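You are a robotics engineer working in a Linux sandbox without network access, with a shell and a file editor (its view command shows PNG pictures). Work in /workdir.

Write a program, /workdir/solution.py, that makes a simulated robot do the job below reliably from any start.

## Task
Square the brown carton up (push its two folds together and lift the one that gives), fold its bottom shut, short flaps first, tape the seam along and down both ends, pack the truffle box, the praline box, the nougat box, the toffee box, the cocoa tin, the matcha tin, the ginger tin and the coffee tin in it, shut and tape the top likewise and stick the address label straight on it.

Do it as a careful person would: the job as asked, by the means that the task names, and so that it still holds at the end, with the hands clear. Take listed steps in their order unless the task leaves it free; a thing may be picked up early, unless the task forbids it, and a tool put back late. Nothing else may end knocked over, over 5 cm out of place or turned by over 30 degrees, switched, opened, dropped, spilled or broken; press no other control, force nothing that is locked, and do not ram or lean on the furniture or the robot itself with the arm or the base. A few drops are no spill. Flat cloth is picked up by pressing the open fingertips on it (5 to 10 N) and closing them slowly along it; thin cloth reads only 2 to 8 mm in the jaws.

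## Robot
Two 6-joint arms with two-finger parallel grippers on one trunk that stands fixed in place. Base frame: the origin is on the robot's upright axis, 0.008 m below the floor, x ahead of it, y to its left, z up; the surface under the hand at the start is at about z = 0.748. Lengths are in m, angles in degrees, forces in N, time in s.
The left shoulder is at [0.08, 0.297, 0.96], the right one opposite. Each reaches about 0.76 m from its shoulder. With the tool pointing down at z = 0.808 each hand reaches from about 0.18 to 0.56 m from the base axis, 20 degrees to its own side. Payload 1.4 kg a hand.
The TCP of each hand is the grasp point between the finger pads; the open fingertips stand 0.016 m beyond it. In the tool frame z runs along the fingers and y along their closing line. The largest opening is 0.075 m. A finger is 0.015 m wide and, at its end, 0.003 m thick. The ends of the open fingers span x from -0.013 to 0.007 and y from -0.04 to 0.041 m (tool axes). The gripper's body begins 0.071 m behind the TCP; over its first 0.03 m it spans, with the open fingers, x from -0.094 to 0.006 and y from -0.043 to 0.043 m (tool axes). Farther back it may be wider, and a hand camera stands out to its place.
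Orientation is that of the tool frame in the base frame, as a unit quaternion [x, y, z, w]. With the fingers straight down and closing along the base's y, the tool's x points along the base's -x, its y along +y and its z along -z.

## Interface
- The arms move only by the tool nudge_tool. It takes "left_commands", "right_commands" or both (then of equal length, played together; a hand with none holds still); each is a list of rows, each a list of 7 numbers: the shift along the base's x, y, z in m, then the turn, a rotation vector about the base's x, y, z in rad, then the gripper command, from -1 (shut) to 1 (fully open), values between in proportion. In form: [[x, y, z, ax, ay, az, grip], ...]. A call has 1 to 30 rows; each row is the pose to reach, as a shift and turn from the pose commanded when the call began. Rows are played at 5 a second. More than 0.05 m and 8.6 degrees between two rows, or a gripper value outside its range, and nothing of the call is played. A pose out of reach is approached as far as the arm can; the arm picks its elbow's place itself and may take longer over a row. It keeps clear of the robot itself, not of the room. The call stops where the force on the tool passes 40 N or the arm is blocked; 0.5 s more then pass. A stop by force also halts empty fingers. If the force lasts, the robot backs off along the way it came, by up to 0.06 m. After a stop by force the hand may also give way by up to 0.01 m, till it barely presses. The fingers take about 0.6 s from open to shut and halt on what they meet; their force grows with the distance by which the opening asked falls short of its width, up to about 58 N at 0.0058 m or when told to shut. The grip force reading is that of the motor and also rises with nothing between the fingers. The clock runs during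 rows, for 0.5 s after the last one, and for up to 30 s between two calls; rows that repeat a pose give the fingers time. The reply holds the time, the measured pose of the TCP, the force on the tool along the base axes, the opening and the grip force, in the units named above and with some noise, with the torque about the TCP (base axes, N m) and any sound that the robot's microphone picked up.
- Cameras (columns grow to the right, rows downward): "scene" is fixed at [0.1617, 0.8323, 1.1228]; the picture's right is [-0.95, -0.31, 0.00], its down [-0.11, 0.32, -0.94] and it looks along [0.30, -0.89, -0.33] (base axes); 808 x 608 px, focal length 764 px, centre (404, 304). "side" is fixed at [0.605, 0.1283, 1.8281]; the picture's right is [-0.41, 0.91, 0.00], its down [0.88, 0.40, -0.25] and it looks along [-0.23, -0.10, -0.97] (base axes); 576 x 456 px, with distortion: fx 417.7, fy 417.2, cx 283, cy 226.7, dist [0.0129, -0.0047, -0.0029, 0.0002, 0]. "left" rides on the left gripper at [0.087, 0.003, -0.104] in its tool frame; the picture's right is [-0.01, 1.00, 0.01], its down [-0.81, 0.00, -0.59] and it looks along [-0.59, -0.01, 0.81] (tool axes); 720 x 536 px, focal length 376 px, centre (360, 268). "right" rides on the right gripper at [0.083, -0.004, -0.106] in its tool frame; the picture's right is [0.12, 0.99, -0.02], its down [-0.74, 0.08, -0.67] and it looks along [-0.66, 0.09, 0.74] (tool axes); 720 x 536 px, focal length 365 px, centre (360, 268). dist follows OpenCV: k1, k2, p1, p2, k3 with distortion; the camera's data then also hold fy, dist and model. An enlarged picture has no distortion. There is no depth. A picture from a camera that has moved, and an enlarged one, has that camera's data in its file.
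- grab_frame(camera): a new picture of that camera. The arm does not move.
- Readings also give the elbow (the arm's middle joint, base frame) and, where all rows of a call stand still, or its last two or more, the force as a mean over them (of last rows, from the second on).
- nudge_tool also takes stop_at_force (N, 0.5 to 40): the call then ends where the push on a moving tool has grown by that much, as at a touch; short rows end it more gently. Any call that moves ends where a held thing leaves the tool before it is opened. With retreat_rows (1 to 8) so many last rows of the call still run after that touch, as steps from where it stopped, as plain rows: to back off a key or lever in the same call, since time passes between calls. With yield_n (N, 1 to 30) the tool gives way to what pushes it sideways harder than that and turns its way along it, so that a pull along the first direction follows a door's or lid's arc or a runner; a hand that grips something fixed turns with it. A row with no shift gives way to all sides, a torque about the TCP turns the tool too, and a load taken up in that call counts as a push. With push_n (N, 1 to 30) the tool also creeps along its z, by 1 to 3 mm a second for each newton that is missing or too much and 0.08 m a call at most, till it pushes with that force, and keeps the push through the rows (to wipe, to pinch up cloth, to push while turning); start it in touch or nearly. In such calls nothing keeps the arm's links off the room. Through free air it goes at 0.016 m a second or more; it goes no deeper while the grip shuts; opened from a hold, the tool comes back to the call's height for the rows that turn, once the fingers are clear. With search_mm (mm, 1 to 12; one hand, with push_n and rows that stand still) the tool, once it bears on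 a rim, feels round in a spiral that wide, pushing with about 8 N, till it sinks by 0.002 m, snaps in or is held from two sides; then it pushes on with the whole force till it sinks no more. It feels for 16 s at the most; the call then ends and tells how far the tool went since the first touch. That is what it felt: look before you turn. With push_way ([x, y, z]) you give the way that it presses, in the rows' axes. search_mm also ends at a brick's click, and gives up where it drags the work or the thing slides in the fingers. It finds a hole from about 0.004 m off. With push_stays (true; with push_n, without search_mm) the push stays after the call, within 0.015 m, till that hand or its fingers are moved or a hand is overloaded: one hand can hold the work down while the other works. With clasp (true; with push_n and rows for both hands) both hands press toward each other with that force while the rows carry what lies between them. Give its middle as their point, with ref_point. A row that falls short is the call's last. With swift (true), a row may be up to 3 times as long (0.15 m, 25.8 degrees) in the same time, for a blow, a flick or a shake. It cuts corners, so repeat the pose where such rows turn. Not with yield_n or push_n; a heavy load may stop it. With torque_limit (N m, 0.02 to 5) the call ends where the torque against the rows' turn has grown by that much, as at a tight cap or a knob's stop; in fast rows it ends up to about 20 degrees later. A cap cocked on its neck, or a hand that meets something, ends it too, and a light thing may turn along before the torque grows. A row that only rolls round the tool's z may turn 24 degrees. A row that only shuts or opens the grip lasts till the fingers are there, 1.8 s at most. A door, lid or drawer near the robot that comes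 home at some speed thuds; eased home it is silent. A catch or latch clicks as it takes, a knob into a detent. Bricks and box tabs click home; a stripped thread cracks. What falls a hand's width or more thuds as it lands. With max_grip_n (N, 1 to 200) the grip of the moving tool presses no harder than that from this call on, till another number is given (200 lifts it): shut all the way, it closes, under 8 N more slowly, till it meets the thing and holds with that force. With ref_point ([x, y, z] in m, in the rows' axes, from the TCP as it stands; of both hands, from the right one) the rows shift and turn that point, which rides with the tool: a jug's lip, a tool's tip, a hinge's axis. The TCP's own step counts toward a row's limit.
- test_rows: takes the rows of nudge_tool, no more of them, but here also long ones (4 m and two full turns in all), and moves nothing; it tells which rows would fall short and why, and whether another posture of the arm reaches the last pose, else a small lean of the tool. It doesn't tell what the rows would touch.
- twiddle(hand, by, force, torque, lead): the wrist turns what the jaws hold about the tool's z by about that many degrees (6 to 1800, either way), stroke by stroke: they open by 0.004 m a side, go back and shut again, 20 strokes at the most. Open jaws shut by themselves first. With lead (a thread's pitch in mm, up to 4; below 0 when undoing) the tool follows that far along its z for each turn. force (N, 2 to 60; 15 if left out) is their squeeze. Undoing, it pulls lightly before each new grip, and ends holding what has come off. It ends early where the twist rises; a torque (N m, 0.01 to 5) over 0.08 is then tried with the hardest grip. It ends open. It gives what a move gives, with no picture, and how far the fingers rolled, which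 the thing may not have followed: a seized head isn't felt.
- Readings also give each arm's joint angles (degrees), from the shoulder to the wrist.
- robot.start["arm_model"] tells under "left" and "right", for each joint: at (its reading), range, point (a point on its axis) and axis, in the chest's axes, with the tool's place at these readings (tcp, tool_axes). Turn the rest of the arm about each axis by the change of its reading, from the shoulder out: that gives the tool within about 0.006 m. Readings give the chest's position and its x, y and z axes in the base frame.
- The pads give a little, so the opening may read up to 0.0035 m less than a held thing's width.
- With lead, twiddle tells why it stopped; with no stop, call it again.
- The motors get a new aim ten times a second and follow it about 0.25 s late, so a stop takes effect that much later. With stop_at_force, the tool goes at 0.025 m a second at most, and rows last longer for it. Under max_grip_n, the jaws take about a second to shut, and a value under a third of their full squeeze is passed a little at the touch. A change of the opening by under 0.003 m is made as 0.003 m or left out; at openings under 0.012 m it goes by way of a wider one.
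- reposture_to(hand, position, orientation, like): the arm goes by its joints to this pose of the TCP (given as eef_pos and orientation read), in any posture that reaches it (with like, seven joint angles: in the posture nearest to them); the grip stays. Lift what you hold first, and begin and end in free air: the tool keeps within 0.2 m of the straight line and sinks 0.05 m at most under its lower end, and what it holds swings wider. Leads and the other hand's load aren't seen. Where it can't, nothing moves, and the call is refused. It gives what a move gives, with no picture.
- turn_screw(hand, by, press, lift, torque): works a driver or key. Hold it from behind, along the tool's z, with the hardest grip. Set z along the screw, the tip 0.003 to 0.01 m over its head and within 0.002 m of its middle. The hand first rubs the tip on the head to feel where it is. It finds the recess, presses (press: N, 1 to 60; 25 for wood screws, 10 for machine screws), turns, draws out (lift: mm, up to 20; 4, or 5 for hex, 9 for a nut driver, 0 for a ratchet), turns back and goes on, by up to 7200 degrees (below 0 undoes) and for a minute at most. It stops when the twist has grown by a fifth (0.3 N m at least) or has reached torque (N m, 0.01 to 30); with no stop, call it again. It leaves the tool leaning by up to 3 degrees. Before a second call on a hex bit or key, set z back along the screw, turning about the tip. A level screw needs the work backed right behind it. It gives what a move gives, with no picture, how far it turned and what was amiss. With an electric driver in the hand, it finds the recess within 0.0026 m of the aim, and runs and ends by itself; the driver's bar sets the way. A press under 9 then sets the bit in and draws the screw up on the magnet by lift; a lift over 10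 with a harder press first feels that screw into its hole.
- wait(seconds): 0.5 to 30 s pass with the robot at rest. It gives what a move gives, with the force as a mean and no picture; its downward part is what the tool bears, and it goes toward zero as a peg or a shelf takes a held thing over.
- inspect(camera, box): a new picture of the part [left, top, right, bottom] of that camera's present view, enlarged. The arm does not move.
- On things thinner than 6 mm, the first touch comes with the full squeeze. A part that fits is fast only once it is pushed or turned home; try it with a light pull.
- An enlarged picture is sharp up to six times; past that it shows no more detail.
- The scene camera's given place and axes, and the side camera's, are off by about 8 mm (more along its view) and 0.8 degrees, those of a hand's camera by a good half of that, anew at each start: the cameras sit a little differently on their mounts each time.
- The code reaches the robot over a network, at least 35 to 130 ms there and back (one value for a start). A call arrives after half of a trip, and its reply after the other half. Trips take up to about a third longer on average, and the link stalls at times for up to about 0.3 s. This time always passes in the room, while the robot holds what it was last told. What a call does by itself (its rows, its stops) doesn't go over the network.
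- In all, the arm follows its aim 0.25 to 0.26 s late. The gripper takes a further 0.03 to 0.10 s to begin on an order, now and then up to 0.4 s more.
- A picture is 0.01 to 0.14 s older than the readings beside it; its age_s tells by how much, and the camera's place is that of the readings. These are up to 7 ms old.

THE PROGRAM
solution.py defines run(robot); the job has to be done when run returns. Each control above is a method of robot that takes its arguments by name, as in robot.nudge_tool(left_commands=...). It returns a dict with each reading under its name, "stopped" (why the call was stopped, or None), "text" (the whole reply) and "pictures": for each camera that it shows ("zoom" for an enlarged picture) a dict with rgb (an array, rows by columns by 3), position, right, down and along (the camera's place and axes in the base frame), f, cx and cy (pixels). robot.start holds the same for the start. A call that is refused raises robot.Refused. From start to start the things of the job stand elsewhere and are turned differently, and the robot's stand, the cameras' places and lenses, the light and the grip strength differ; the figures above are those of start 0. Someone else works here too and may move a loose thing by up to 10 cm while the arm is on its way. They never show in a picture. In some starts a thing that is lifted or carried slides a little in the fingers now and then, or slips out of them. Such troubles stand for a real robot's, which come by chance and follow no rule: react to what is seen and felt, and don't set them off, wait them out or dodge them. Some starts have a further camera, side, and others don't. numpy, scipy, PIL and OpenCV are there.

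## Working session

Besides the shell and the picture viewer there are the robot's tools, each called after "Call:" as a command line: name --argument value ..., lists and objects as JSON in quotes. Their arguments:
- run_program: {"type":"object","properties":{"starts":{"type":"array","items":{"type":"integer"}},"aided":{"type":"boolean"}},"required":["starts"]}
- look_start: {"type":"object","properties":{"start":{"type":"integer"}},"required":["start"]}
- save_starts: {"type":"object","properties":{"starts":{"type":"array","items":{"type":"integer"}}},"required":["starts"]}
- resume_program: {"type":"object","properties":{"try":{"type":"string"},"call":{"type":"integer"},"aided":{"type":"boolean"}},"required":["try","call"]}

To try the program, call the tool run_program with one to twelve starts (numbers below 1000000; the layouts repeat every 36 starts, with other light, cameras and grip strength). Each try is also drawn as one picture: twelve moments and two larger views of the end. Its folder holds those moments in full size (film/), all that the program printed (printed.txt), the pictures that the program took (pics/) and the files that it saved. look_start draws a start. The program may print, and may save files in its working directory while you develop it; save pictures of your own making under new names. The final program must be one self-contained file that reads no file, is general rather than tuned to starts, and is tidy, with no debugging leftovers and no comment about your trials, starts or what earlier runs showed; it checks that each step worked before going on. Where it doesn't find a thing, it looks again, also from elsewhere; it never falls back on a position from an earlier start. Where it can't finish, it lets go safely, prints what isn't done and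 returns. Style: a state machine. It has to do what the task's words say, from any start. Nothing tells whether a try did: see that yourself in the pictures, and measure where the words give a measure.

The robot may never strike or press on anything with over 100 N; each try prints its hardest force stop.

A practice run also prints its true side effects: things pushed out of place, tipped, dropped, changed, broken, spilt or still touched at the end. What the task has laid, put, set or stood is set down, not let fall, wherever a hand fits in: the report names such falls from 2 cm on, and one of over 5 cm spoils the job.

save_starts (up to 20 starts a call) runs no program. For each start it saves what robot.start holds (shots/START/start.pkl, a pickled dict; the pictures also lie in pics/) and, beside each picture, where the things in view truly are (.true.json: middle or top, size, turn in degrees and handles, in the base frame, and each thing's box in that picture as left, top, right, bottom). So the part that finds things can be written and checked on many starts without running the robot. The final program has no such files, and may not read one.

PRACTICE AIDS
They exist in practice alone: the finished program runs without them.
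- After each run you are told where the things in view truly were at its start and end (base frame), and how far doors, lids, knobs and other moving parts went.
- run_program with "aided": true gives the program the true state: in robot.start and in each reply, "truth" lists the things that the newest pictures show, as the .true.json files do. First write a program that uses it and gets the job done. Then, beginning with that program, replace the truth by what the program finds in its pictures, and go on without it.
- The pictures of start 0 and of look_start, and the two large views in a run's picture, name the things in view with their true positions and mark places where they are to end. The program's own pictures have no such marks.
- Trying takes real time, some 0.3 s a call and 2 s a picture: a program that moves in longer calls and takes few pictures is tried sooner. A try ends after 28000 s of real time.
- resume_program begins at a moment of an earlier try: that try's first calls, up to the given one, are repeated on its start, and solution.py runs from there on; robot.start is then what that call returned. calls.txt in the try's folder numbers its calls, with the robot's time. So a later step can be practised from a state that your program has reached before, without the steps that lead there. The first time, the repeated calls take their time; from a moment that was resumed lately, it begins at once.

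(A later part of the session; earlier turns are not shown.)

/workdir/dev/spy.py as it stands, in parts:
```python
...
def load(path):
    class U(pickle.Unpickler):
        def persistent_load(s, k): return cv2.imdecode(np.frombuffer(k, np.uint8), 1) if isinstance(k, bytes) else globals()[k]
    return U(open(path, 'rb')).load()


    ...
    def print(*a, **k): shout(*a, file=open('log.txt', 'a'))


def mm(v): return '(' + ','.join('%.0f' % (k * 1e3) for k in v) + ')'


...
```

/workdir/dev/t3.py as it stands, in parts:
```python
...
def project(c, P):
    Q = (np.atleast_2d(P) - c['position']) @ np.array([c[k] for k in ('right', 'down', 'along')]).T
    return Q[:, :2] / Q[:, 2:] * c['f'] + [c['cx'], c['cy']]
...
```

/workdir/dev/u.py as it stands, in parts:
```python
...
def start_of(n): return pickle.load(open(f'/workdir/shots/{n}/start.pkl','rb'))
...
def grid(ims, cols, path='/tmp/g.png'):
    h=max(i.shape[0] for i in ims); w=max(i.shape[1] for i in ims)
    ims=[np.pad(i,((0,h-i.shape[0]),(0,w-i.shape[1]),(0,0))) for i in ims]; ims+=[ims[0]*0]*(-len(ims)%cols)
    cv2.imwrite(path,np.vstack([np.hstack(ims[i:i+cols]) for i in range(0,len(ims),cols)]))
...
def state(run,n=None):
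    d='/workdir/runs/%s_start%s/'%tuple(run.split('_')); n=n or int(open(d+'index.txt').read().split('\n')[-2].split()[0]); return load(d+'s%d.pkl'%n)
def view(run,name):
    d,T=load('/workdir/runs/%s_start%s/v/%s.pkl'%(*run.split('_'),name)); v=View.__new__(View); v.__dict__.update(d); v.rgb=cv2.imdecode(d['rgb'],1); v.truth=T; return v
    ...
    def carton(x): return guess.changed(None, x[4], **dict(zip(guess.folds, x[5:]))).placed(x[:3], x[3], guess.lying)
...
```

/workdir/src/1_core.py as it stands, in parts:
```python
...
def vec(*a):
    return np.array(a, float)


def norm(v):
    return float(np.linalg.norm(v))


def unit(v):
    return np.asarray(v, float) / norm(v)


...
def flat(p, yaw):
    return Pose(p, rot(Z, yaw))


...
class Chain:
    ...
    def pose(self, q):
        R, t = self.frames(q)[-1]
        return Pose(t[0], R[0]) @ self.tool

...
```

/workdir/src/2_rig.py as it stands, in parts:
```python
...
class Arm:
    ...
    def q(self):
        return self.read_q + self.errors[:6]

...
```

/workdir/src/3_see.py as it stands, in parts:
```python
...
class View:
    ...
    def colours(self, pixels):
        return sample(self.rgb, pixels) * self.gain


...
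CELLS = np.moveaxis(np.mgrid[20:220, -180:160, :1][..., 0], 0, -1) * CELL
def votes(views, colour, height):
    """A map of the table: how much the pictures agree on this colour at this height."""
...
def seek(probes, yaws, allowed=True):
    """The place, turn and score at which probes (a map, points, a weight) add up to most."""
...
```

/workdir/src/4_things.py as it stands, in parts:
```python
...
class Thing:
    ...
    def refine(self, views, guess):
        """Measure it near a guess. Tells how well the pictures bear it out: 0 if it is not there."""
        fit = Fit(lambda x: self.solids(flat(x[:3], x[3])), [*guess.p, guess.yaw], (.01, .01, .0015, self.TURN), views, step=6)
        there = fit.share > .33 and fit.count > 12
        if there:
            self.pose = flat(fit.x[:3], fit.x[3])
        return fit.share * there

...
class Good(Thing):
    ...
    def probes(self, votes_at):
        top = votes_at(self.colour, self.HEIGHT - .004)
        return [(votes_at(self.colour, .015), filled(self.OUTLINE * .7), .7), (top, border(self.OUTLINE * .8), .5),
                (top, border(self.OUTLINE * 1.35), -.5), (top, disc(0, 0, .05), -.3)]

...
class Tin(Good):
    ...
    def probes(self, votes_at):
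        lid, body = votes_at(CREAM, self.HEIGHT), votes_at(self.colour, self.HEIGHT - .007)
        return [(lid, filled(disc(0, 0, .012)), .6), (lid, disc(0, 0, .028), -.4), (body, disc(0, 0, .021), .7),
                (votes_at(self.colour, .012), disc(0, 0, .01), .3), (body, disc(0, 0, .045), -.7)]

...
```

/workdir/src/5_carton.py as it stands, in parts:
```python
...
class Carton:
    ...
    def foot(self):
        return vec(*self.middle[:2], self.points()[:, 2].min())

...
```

```bash
cd /workdir; sed -n 60,175p src/3_see.py; dev/q <<'E'
from u import *
L=pickle.load(open('/workdir/dev/layouts.pkl','rb')); print(L[0].keys(), L[0]['table'],L[0]['carton'],L[0]['gun'],sorted(L))
for n in range(18,36):
    run='%d_%d'%(114 if n<26 else 116,n); k=int(open('/workdir/runs/%s_start%s/index.txt'%tuple(run.split('_'))).readline().split()[0]); j=state(run,k)
    f=lambda t:'%s%.0f'%(mm(t.pose.p[:2]),t.pose.yaw) if t.pose else None
    print(n,k,'table',f(j.table),'%.2f'%j.table.score,'carton',mm(j.carton.foot[:2]),'%.0f'%j.carton.pose.yaw,'card',f(j.card),'gun',f(j.gun),'feeder',f(j.feeder),[g.name for g in j.goods if not g.pose])
E
```

```text
            if near.sum() > 150:
                grey, white = np.median(tints[near], 0), np.median(few[near, 1])
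        return (np.exp([-grey[0], 0, -grey[1]]) / white).astype(np.float32)

    def lattice(self):
        return np.stack(np.meshgrid(*(np.arange(0, n, self.COARSE) for n in self.size)), -1)

    def cover(self, arms):
        """A coarse picture of how far along each ray an arm is met."""
        rays = self.rays(self.lattice()).astype(np.float32)
        rays /= np.linalg.norm(rays, axis=2, keepdims=True)
        covered = np.full(rays.shape[:2], 9, np.float32)
        for arm in arms:
            centres, radii = arm.chain.balls(arm.q, arm.hand())
            for centre, radius in zip(centres[0] - self.pose.p, radii + (.002 if arm is self.arm else .006)):
                far = norm(centre)
                if centre @ self.pose.R[:, 2] > .04 and far > radius:
                    np.minimum(covered, far, covered, where=rays @ centre.astype(np.float32) > math.sqrt(far ** 2 - radius ** 2))
        return covered

    def project(self, points, pose=None):
        pose = pose or self.pose
        q = (points - pose.p) @ pose.R
        return q[..., :2] / np.maximum(q[..., 2:], .002) * self.f + self.centre

    def rays(self, pixels, pose=None):
        flat_rays = (pixels - self.centre) / self.f
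        return np.concatenate([flat_rays, np.ones_like(flat_rays[..., :1])], -1) @ (pose or self.pose).R.T

    def shows(self, points, pixels):
        """Which points lie in the picture with no arm before them."""
        inside = ((pixels >= 3) & (pixels <= self.size - 4)).all(-1)
        column, row = np.moveaxis(np.rint(np.where(inside[..., None], pixels, 0) / self.COARSE - .1).astype(int), -1, 0)
        return inside & (self.covered[row, column] > np.linalg.norm(points - self.pose.p, axis=-1))

    def colours(self, pixels):
        return sample(self.rgb, pixels) * self.gain


# ---------------------------------------------------------------- seeking things on the table

CELL = .005
CELLS = np.moveaxis(np.mgrid[20:220, -180:160, :1][..., 0], 0, -1) * CELL


def votes(views, colour, height):
    """A map of the table: how much the pictures agree on this colour at this height."""
    points, total, count = CELLS + Z * height, 0, .5
    for view in views:
        pixels = view.project(points)
        seen = view.shows(points, pixels)
        total, count = total + colour.likeness(view.colours(pixels)) * seen, count + seen
    return (total / count).astype(np.float32)


def seek(probes, yaws, allowed=True):
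    """The place, turn and score at which probes (a map, points, a weight) add up to most."""
    best = (None, 0, -np.inf)
    for yaw in yaws:
        score = 0
        for table, points, weight in probes:
            cells = np.rint(np.asarray(points)[:, :2] @ rot(Z, yaw)[:2, :2].T / CELL).astype(int)
            n = np.abs(cells).max()
            kernel = np.zeros((2 * n + 1, 2 * n + 1), np.float32)
            np.add.at(kernel, tuple(cells.T + n), weight / len(cells))
            score = score + cv2.filter2D(table, -1, kernel, borderType=cv2.BORDER_CONSTANT)
        score = np.where(allowed, score, -9)
        cell = np.unravel_index(score.argmax(), score.shape)
        if score[cell] > best[2]:
            best = (CELLS[cell], yaw, float(score[cell]))
    return best


def oblong(x0, x1, y0, y1):
    return np.array([(x0, y0), (x1, y0), (x1, y1), (x0, y1)])


def disc(x, y, radius, n=20):
    return np.array([(x + radius * cos(a), y + radius * sin(a)) for a in np.arange(n) * 360 / n])


def line(a, b):
    return np.linspace(a, b, int(math.dist(a, b) / CELL) + 1, endpoint=False)


def border(outline):
    """Points along an outline."""
    return np.vstack([line(a, b) for a, b in zip(outline, np.roll(outline, -1, 0))])


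def filled(outline):
    """Points all over a convex outline."""
    middle = outline.mean(0)
    return np.vstack([border(middle + (outline - middle) * s) for s in (.2, .4, .6, .8, 1)])


# ---------------------------------------------------------------- fitting shapes to pictures

class Solid:
    """A prism: a convex outline (anticlockwise in the pose's xy) between two heights. A fluted one has a cut edge on top."""

    def __init__(self, pose, outline, low, high, colour=None, fluted=False):
        self.n, self.colour, self.fluted = len(outline), colour, fluted
        corners = np.empty((2, self.n, 3))
        corners[..., :2], corners[0, :, 2], corners[1, :, 2] = outline, low, high
        self.corners, self.up = pose @ corners.reshape(-1, 3), pose.R[:, 2]

    @cached_property
    def faces(self):
        """Outward normals and offsets of the sides, then of the bottom and the top."""
        low = self.corners[:self.n]
        normals = np.cross(np.roll(low, -1, 0) - low, self.up)
        normals = np.vstack([normals / np.linalg.norm(normals, axis=1)[:, None], -self.up, self.up])
        return normals, (normals * np.vstack([low, low[0], self.corners[self.n]])).sum(1)

    def rim(self, eye):
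dict_keys(['table', 'carton', 'card', 'feeder', 'gun', 'truffle box', 'praline box', 'nougat box', 'toffee box', 'cocoa tin', 'matcha tin', 'ginger tin', 'coffee tin']) (array([0.18 , 0.54 , 0.747]), -1.0) [  0.387  -0.037   0.747 -88.979] (array([ 0.367, -0.362,  0.748]), -11.071107540801274) [0, 1, 2, 3, 4, 5, 6, 7, 8, 9, 10, 11, 12, 13, 14, 15, 16, 17]
18 43 table (255,590)-1 1.29 carton (448,-55) -84 card (721,-40)-1 gun (453,-323)14 feeder (460,-463)-0 []
19 43 table (210,685)0 1.39 carton (405,75) -73 card (687,57)-0 gun (418,-226)13 feeder (428,-366)-1 []
20 43 table (310,665)-2 1.26 carton (420,1) -93 card (774,104)-5 gun (559,-228)9 feeder (537,-433)3 []
21 44 table (275,690)0 1.47 carton (453,87) -93 card (748,77)3 gun (517,-196)16 feeder (567,-372)-23 []
22 44 table (245,545)0 1.27 carton (438,-50) -96 card (714,-43)-3 gun (515,-329)8 feeder (386,-537)31 []
23 69 table (210,380)-5 0.50 carton (267,-238) -126 card (486,-413)-38 gun None feeder None []
24 44 table (300,480)-4 1.27 carton (439,-161) -76 card None gun (431,-419)-27 feeder (419,-583)-29 []
25 43 table (315,645)-1 1.39 carton (498,61) -109 card (788,46)3 gun (613,-291)-3 feeder (544,-451)0 []
26 43 table (160,605)3 1.13 carton (374,-9) -85 card (671,4)3 gun (434,-289)30 feeder (438,-434)4 []
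27 44 table (215,625)4 1.47 carton (443,16) -85 card (730,34)4 gun (494,-271)22 feeder (505,-409)3 []
28 44 table (240,570)3 1.14 carton (404,-57) -68 card (719,13)9 gun (530,-307)-1 feeder (483,-462)6 []
29 43 table (340,655)0 1.44 carton (484,43) -85 card (836,102)1 gun (519,-235)7 feeder (506,-444)12 []
30 43 table (300,615)-7 1.24 carton (365,-5) -101 card (683,-102)-11 gun (393,-337)14 feeder (344,-484)-4 []
31 68 table (235,525)-1 1.17 carton (426,-96) -75 card (633,-160)4 gun (410,-376)12 feeder (421,-525)-6 ['matcha tin']
32 44 table (225,605)-3 0.80 carton (369,-8) -99 card (654,-57)-5 gun (386,-307)16 feeder (361,-458)-5 []
33 45 table (150,585)2 0.97 carton (289,35) -86 card (668,12)0 gun (454,-307)-44 feeder (282,-502)28 []
34 43 table (190,655)2 1.19 carton (374,55) -78 card (712,110)1 gun (392,-222)29 feeder (482,-425)33 []
35 43 table (345,640)-4 1.42 carton (499,-8) -88 card (774,-15)-4 gun (502,-273)12 feeder (488,-422)-4 []
```

```bash
cd /workdir; sed -n 175,300p src/3_see.py; ls runs/116_start26/v | sort -n | sed -n '/^64/,/^69/p' | tr '\n' ' '; ls runs/116_start31/v | sort -n | head -45 | tr '\n' ' '; python3 -c "
import json
for c in ('scene','side','right'):
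  for t in json.load(open('/workdir/shots/23/pics/000_%s.true.json'%c)): 
    if 'flap' not in t['name'] and 'wall' not in t['name'] and c=='side' or 'leaf' in t['name']: print({k:v for k,v in t.items() if k in ('name','centre','yaw','size')})
"
```

```text
    def rim(self, eye):
        """Pairs of corners between a face that the eye sees and one that it doesn't."""
        normals, offsets = self.faces
        seen, n = normals @ eye > offsets, self.n
        pairs = [(i, i + n) for i in range(n) if seen[i] != seen[i - 1]]
        return pairs + [(i + k * n, (i + 1) % n + k * n) for k in (0, 1) for i in range(n) if seen[i] != seen[n + k]]

    def met(self, eye, rays):
        """How far along each ray it is met (infinite for a miss)."""
        normals, offsets = self.faces
        slope = rays @ normals.T
        t = (offsets - normals @ eye) / np.where(np.abs(slope) < 1e-9, 1e-9, slope)
        enter, leave = np.where(slope < 0, t, 0).max(-1), np.where(slope < 0, np.inf, t).min(-1)
        return np.where(enter < leave, enter, np.inf)


class Marks:
    """Points on the outlines and cut edges of solids, as far as a camera sees them."""

    def __init__(self, solids, view, pose, step):
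        self.solids, self.view = solids, view
        corners, first, lines = np.vstack([s.corners for s in solids]), 0, []
        for k, solid in enumerate(solids):
            if solid.colour:
                lines += [(first + i, first + i, first + j, first + j, k, 0) for i, j in solid.rim(pose.p)]
            if solid.fluted and unit(pose.p - solid.corners[4]) @ solid.up > .2:
                lines.append((first + 4, first + 5, first + 6, first + 7, k, 1))
            first += len(solid.corners)
        lines = np.array(lines, int).reshape(-1, 6)
        p, q = corners[lines[:, :2]].mean(1), corners[lines[:, 2:4]].mean(1)
        length = np.linalg.norm(q - p, axis=1)
        counts = np.clip(length * view.f / np.linalg.norm((p + q) / 2 - pose.p, axis=1) / step + .5, 0, 40).astype(int)
        line = np.repeat(np.arange(len(lines)), counts)
        share = (np.arange(len(line)) - (np.cumsum(counts) - counts)[line] + .5) / counts[line]
        self.ends, self.weights = lines[line, :4], np.column_stack([1 - share, 1 - share, share, share]) / 2
        points, owners, fluted = self.points(corners), lines[line, 4], lines[line, 5] > 0
        pixels, depth = view.project(points, pose), (points - pose.p) @ pose.R[:, 2]
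        along = view.project(points + ((q - p) / length[:, None])[line] * .001, pose) - pixels
        normals = along[:, ::-1] * (1, -1) / (np.linalg.norm(along, axis=1)[:, None] + 1e-9)
        inward = view.project(np.array([s.corners.mean(0) for s in solids])[owners] * .02 + points * .98, pose)
        normals *= np.where(((pixels - inward) * normals).sum(1) < 0, -1, 1)[:, None]
        keep, rays = view.shows(points, pixels), view.rays(np.stack([pixels, pixels + normals * 1.2]), pose)
        for solid in solids:
            straight, beside = solid.met(pose.p, rays)
            alike = np.array([s.colour is solid.colour for s in solids])[owners]
            keep &= (straight > depth - .003) & (np.isinf(beside) | ~alike | fluted)
        self.ends, self.weights, self.pixels, self.normals, self.owners, self.fluted, self.depth = (
            k[keep] for k in (self.ends, self.weights, pixels, normals, owners, fluted, depth))

    def points(self, corners):
        return (corners[self.ends] * self.weights[..., None]).sum(1)

    def offsets(self, reach):
        """How far along each normal the picture has that edge, and how plainly (0 to 1)."""
        view, fluted, span = self.view, self.fluted, int(np.clip(reach / 2, 3, 8))
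        steps = np.arange(-reach - span - 1, reach + span + 2)
        lines = self.pixels[:, None] + self.normals[:, None] * steps[:, None]
        rgb, response = view.colours(lines), np.zeros(lines.shape[:2], np.float32)
        kernel = np.sign(np.arange(span, -span - 1, -1.))[None] / (2 * span)
        for colour in {self.solids[k].colour for k in set(self.owners[~fluted])}:
            mine = np.array([s.colour is colour for s in self.solids])[self.owners] & ~fluted
            response[mine] = cv2.filter2D(colour.likeness(rgb[mine]), -1, kernel) * 2 - .7
        if fluted.any():
            across = self.normals[fluted, None, None, ::-1] * (1, -1) * view.f / self.depth[fluted, None, None, None]
            band = view.colours(lines[fluted][:, :, None] + across * np.linspace(-.006, .006, 13)[:, None])
            light = band.max(-1)
            ripple = np.abs(np.diff(light, axis=2)).mean(2) / (light.mean(2) + .1) * (BROWN.likeness(band.mean(2)) > -.2)
            response[fluted] = np.tanh(cv2.GaussianBlur(ripple, (0, 1), 1.5) * 6) * 1.3 - .3
        i = (response - .3 * (steps / reach) ** 2 - 9 * (np.abs(steps) > reach)).argmax(1)
        rows, near = np.arange(len(i))[:, None], np.clip(i[:, None] + np.arange(-2, 3), 1, len(steps) - 2)
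        slope = np.linalg.norm(np.diff(rgb, axis=1), axis=2)
        peak = np.where(fluted[:, None], response[rows, near], (slope[:, 1:] + slope[:, :-1])[rows, near - 1])
        peak = (peak - peak.min(1)[:, None]) ** 2 + 1e-9
        return (steps[near] * peak).sum(1) / peak.sum(1), np.clip(response[rows[:, 0], i] * 1.5, 0, 1)


class Fit:
    """Adjusts a shape's numbers, and each camera within its doubt, until the shape's edges lie on the pictures'."""

    def __init__(self, shape, guess, doubt, views, reaches=(28, 18, 12, 8, 5, 4, 3), step=9, cameras=None):
        n, cameras = len(guess), cameras or (lambda x: [view.pose for view in views])
        start, doubt = np.r_[guess, np.zeros(6 * len(views))], np.concatenate([doubt] + [v.doubt for v in views])
        x = start.copy()
        for reach in reaches:
            solids, poses = shape(x[:n]), cameras(x[:n])
            corners = np.vstack([s.corners for s in solids])
            varied = [(np.vstack([s.corners for s in shape(y)]), cameras(y)) for y in x[:n] + np.diag(doubt[:n]) * .01]
            J, miss, trust, self.found = [np.zeros((0, len(x)))], [[]], [[]], []
            for k, view in enumerate(views):
                own = slice(n + 6 * k, n + 6 * k + 6)
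                slip = twist(x[own])
                marks = Marks(solids, view, poses[k] @ slip, step)
                if not len(marks.pixels):
                    continue
                offset, plain = marks.offsets(reach)
                points, rows = marks.points(corners), np.zeros((len(offset), len(x)))
                shifted = [view.project(marks.points(c), p[k] @ slip) for c, p in varied]
                shifted += [view.project(points, poses[k] @ twist(y)) for y in x[own] + np.diag(view.doubt) * .01]
                rows[:, np.r_[:n, own]] = (((np.array(shifted) - marks.pixels) * marks.normals).sum(2) * 100).T
                J, miss, trust = J + [rows], miss + [offset], trust + [plain]
                self.found.append((marks, offset, plain))
            J, miss, trust = np.vstack(J), np.concatenate(miss), np.concatenate(trust)
            change = np.zeros(len(x))
            for width in reach * np.array([1, .6, .4, .3, .25, .25]):
                weighed = J.T * (trust / (1 + ((miss - J @ change) / width) ** 2) ** 2 / (1 + width) ** 2 / 3)
                change = np.linalg.solve(weighed @ J + np.eye(len(x)), weighed @ miss + (start - x) / doubt)
            x += change * doubt
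        agree = trust * (np.abs(miss - J @ change) < 1.5)
        self.x, self.count, self.share = x[:n], float(agree.sum()), float(agree.sum() / max(len(agree), 1))
        self.solids = shape(self.x)
        self.cameras = {view: pose @ twist(slip) for view, pose, slip in zip(views, cameras(self.x), x[n:].reshape(-1, 6))}

    def overlap(self, colour):
        """1 if the shape has this colour all over and nothing right beside it has, else less by the share that differs."""
        wrong, area = 0, 0
        for view, pose in self.cameras.items():
            pixels = view.lattice()[::2, ::2]
            rays = view.rays(pixels, pose)
            far = np.min([solid.met(pose.p, rays) for solid in self.solids], 0) * np.linalg.norm(rays, axis=2)
            seen, inside, alike = view.covered[::2, ::2] > np.minimum(far, 2), np.isfinite(far), colour.likeness(view.colours(pixels))
            beside = (cv2.dilate(inside.astype(np.uint8), np.ones((7, 7))) > 0) & ~inside
            wrong, area = wrong + (seen & (inside & (alike < -.5) | beside & (alike > .6))).sum(), area + (seen & inside).sum()
        return (area - wrong) / (area + 5)
640r.pkl 641s.pkl 657l.pkl 659l.pkl 660s.pkl 662l.pkl 665l.pkl 667l.pkl 669l.pkl 672l.pkl 674l.pkl 676l.pkl 678l.pkl 680l.pkl 682l.pkl 684l.pkl 689l.pkl 690r.pkl 2l.pkl 3r.pkl 5l.pkl 6r.pkl 8l.pkl 9r.pkl 11l.pkl 12r.pkl 14l.pkl 15r.pkl 17l.pkl 18r.pkl 19s.pkl 21l.pkl 22r.pkl 24l.pkl 25r.pkl 27l.pkl 28r.pkl 30l.pkl 31r.pkl 33l.pkl 34r.pkl 36l.pkl 37r.pkl 39l.pkl 40r.pkl 42l.pkl 43r.pkl 45l.pkl 46s.pkl 48l.pkl 50l.pkl 52l.pkl 54l.pkl 56l.pkl 58l.pkl 60l.pkl 62l.pkl 64l.pkl 66l.pkl 68l.pkl 73l.pkl 74r.pkl 75s.pkl Traceback (most recent call last):
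  File "<string>", line 5, in <module>
    if 'flap' not in t['name'] and 'wall' not in t['name'] and c=='side' or 'leaf' in t['name']: print({k:v for k,v in t.items() if k in ('name','centre','yaw','size')})
                     ~^^^^^^^^
TypeError: string indices must be integers, not 'str'
```

```bash
cd /workdir; dev/q <<'E'
from u import *
ims=[]
for run,n,names,p in (('116_26',684,'657l 659l 660s 662l 665l 667l 669l 672l',(.609,.071)),('116_31',68,'8l 11l 14l 18r 19s 45l 48l 50l',(.704,.101))):
    j=state(run,n); V=[view(run,k) for k in names.split()]
    g=j.goods[5]; print(run,[(k.name,mm(k.pose.p[:2]),k.packed) for k in j.goods if k.pose])
    P=vec(*p,j.table.z+.02)
    for v in V:
        c=v.project(P); im=cv2.getRectSubPix(np.ascontiguousarray(v.rgb[:,:,::-1]),(120,120),tuple(map(float,c))); ims.append(cv2.resize(im,(240,240)))
    near=np.linalg.norm((CELLS-P)[...,:2],axis=2)<.04
    pr=g.probes(lambda colour,z:votes(V,colour,j.table.z+z)); pl,_,sc=seek(pr,[0],near); print(pl,sc,[round(seek([k],[0],np.linalg.norm(CELLS-pl,axis=2)<.001)[2],2) for k in pr], seek(pr,[0])[::2], g.refine(V,flat(pl+Z*j.table.z,0)))
    for v in V:
        d=unit((v.pose.p-pl)*(1,1,0)); q=pl+d*.023+Z*(j.table.z+.032); print(cv2.cvtColor(v.colours(v.project(q[None]))[None],cv2.COLOR_RGB2HSV)[0,0].round(2),end=' ')
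    print()
grid(ims,8)
E
```

```text
116_26 [('truffle box', '(384,29)', True), ('praline box', '(451,55)', True), ('nougat box', '(411,79)', True), ('toffee box', '(419,5)', True), ('cocoa tin', '(403,18)', True), ('matcha tin', '(422,499)', False), ('ginger tin', '(451,23)', True), ('coffee tin', '(433,67)', True)]
[0.605 0.07  0.   ] 0.979401171207428 [0.44, 0.06, 0.18, -0.24, 0.54] (array([0.605, 0.07 , 0.   ]), 0.979401171207428) 0.0
[157.87   0.     1.01] [117.42   0.01   1.07] [81.46  0.81  0.43] [242.52   0.03   1.14] [29.89  0.09  0.4 ] [78.16  0.56  0.6 ] [37.91  0.72  0.47] [24.57  0.22  0.17] 
116_31 [('truffle box', '(418,427)', False), ('praline box', '(449,169)', False), ('nougat box', '(732,254)', False), ('toffee box', '(343,218)', False), ('cocoa tin', '(468,312)', False), ('ginger tin', '(629,268)', False), ('coffee tin', '(522,239)', False)]
[0.69 0.1  0.  ] 0.6455118060112 [0.46, 0.17, -0.32, -0.24, 0.58] (array([0.69, 0.1 , 0.  ]), 0.6455118060112) 0.0
[20.03  0.39  0.2 ] [31.53  0.18  0.3 ] [85.63  0.61  0.78] [299.97   0.04   1.46] [38.57  0.06  1.33] [93.07  0.33  0.7 ] [82.74  0.76  0.61] [84.24  0.7   0.71] 
```

View /tmp/g.png

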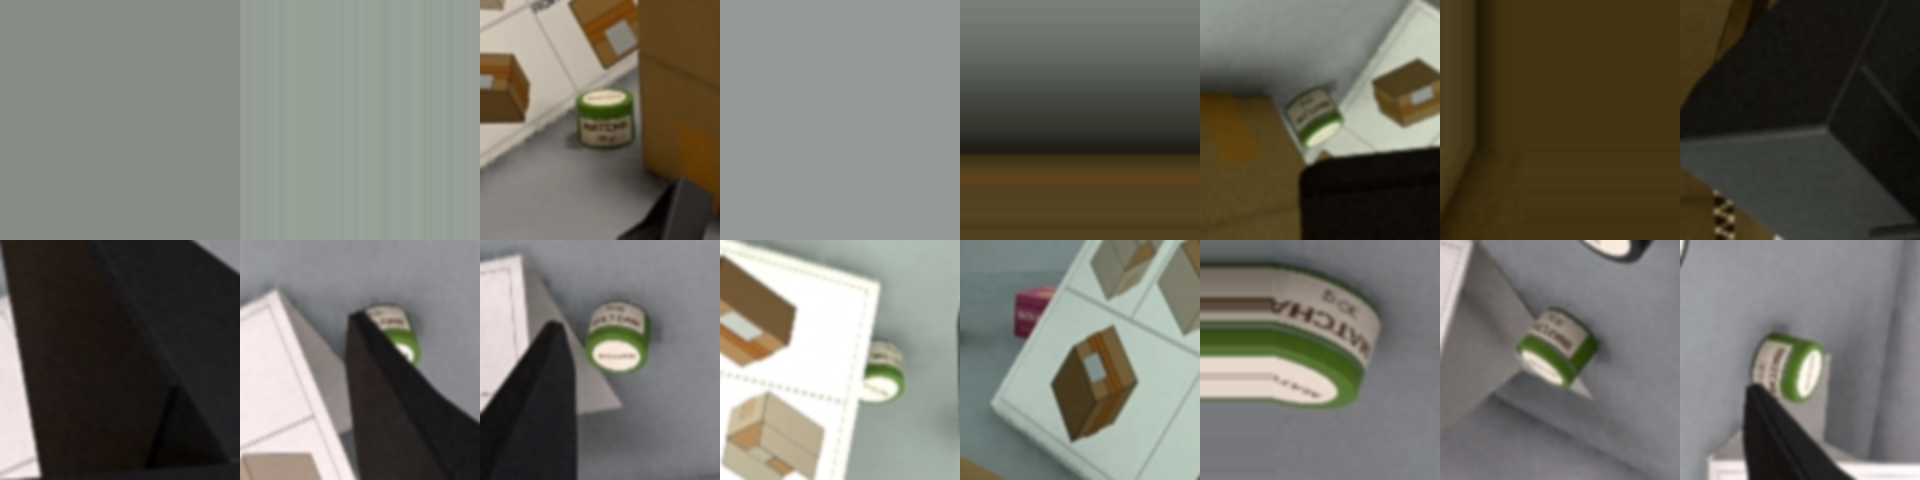

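```bash
cd /workdir; dev/q <<'E'
from u import *
T={}
for c in ('scene','side','right','left'):
    d=json.load(open('/workdir/shots/23/pics/000_%s.true.json'%c))
    for t in next(v for v in d.values() if isinstance(v,list)): T[t['name']]=t
for k,t in T.items():
    if 'flap' not in k and 'wall' not in k: print(k,t.get('centre'),t.get('yaw'),t.get('size'))
a=cv2.imread('/workdir/shots/23/pics/000_side.png'); b=cv2.imread('/workdir/shots/23/pics/000_right.png')
ims=[cv2.resize(a,(900,712),interpolation=cv2.INTER_CUBIC),cv2.resize(b,(956,712))]+[cv2.resize(view('114_23',k).rgb[:,:,::-1],(900,670)) for k in ('9r','12r')]
grid(ims,2)
s=start_of(23); print(s['right_eef_pos'],s['left_eef_pos'])
E
```

```text
brown carton [0.325, -0.17, 0.741] -127.0 [0.23, 0.101, 0.004]
truffle box [0.712, 0.026, 0.757] 81.0 [0.046, 0.046, 0.036]
brown carton inside None -127.0 [0.218, 0.148]
praline box [0.51, -0.202, 0.757] 93.0 [0.046, 0.046, 0.036]
nougat box [0.625, 0.035, 0.757] 25.0 [0.046, 0.046, 0.036]
toffee box [0.46, 0.103, 0.757] -140.0 [0.046, 0.046, 0.036]
cocoa tin [0.524, 0.174, 0.758] -158.0 [0.047, 0.047, 0.037]
matcha tin [0.589, -0.178, 0.758] -147.0 [0.047, 0.047, 0.037]
ginger tin [0.507, -0.068, 0.758] 133.0 [0.047, 0.047, 0.037]
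coffee tin [0.421, 0.164, 0.758] -91.0 [0.047, 0.047, 0.037]
address label [0.033, -0.586, 0.814] -128.0 [0.065, 0.1, 0.0]
[0.3059, -0.2975, 0.9877] [0.2917, 0.4184, 0.9876]
```

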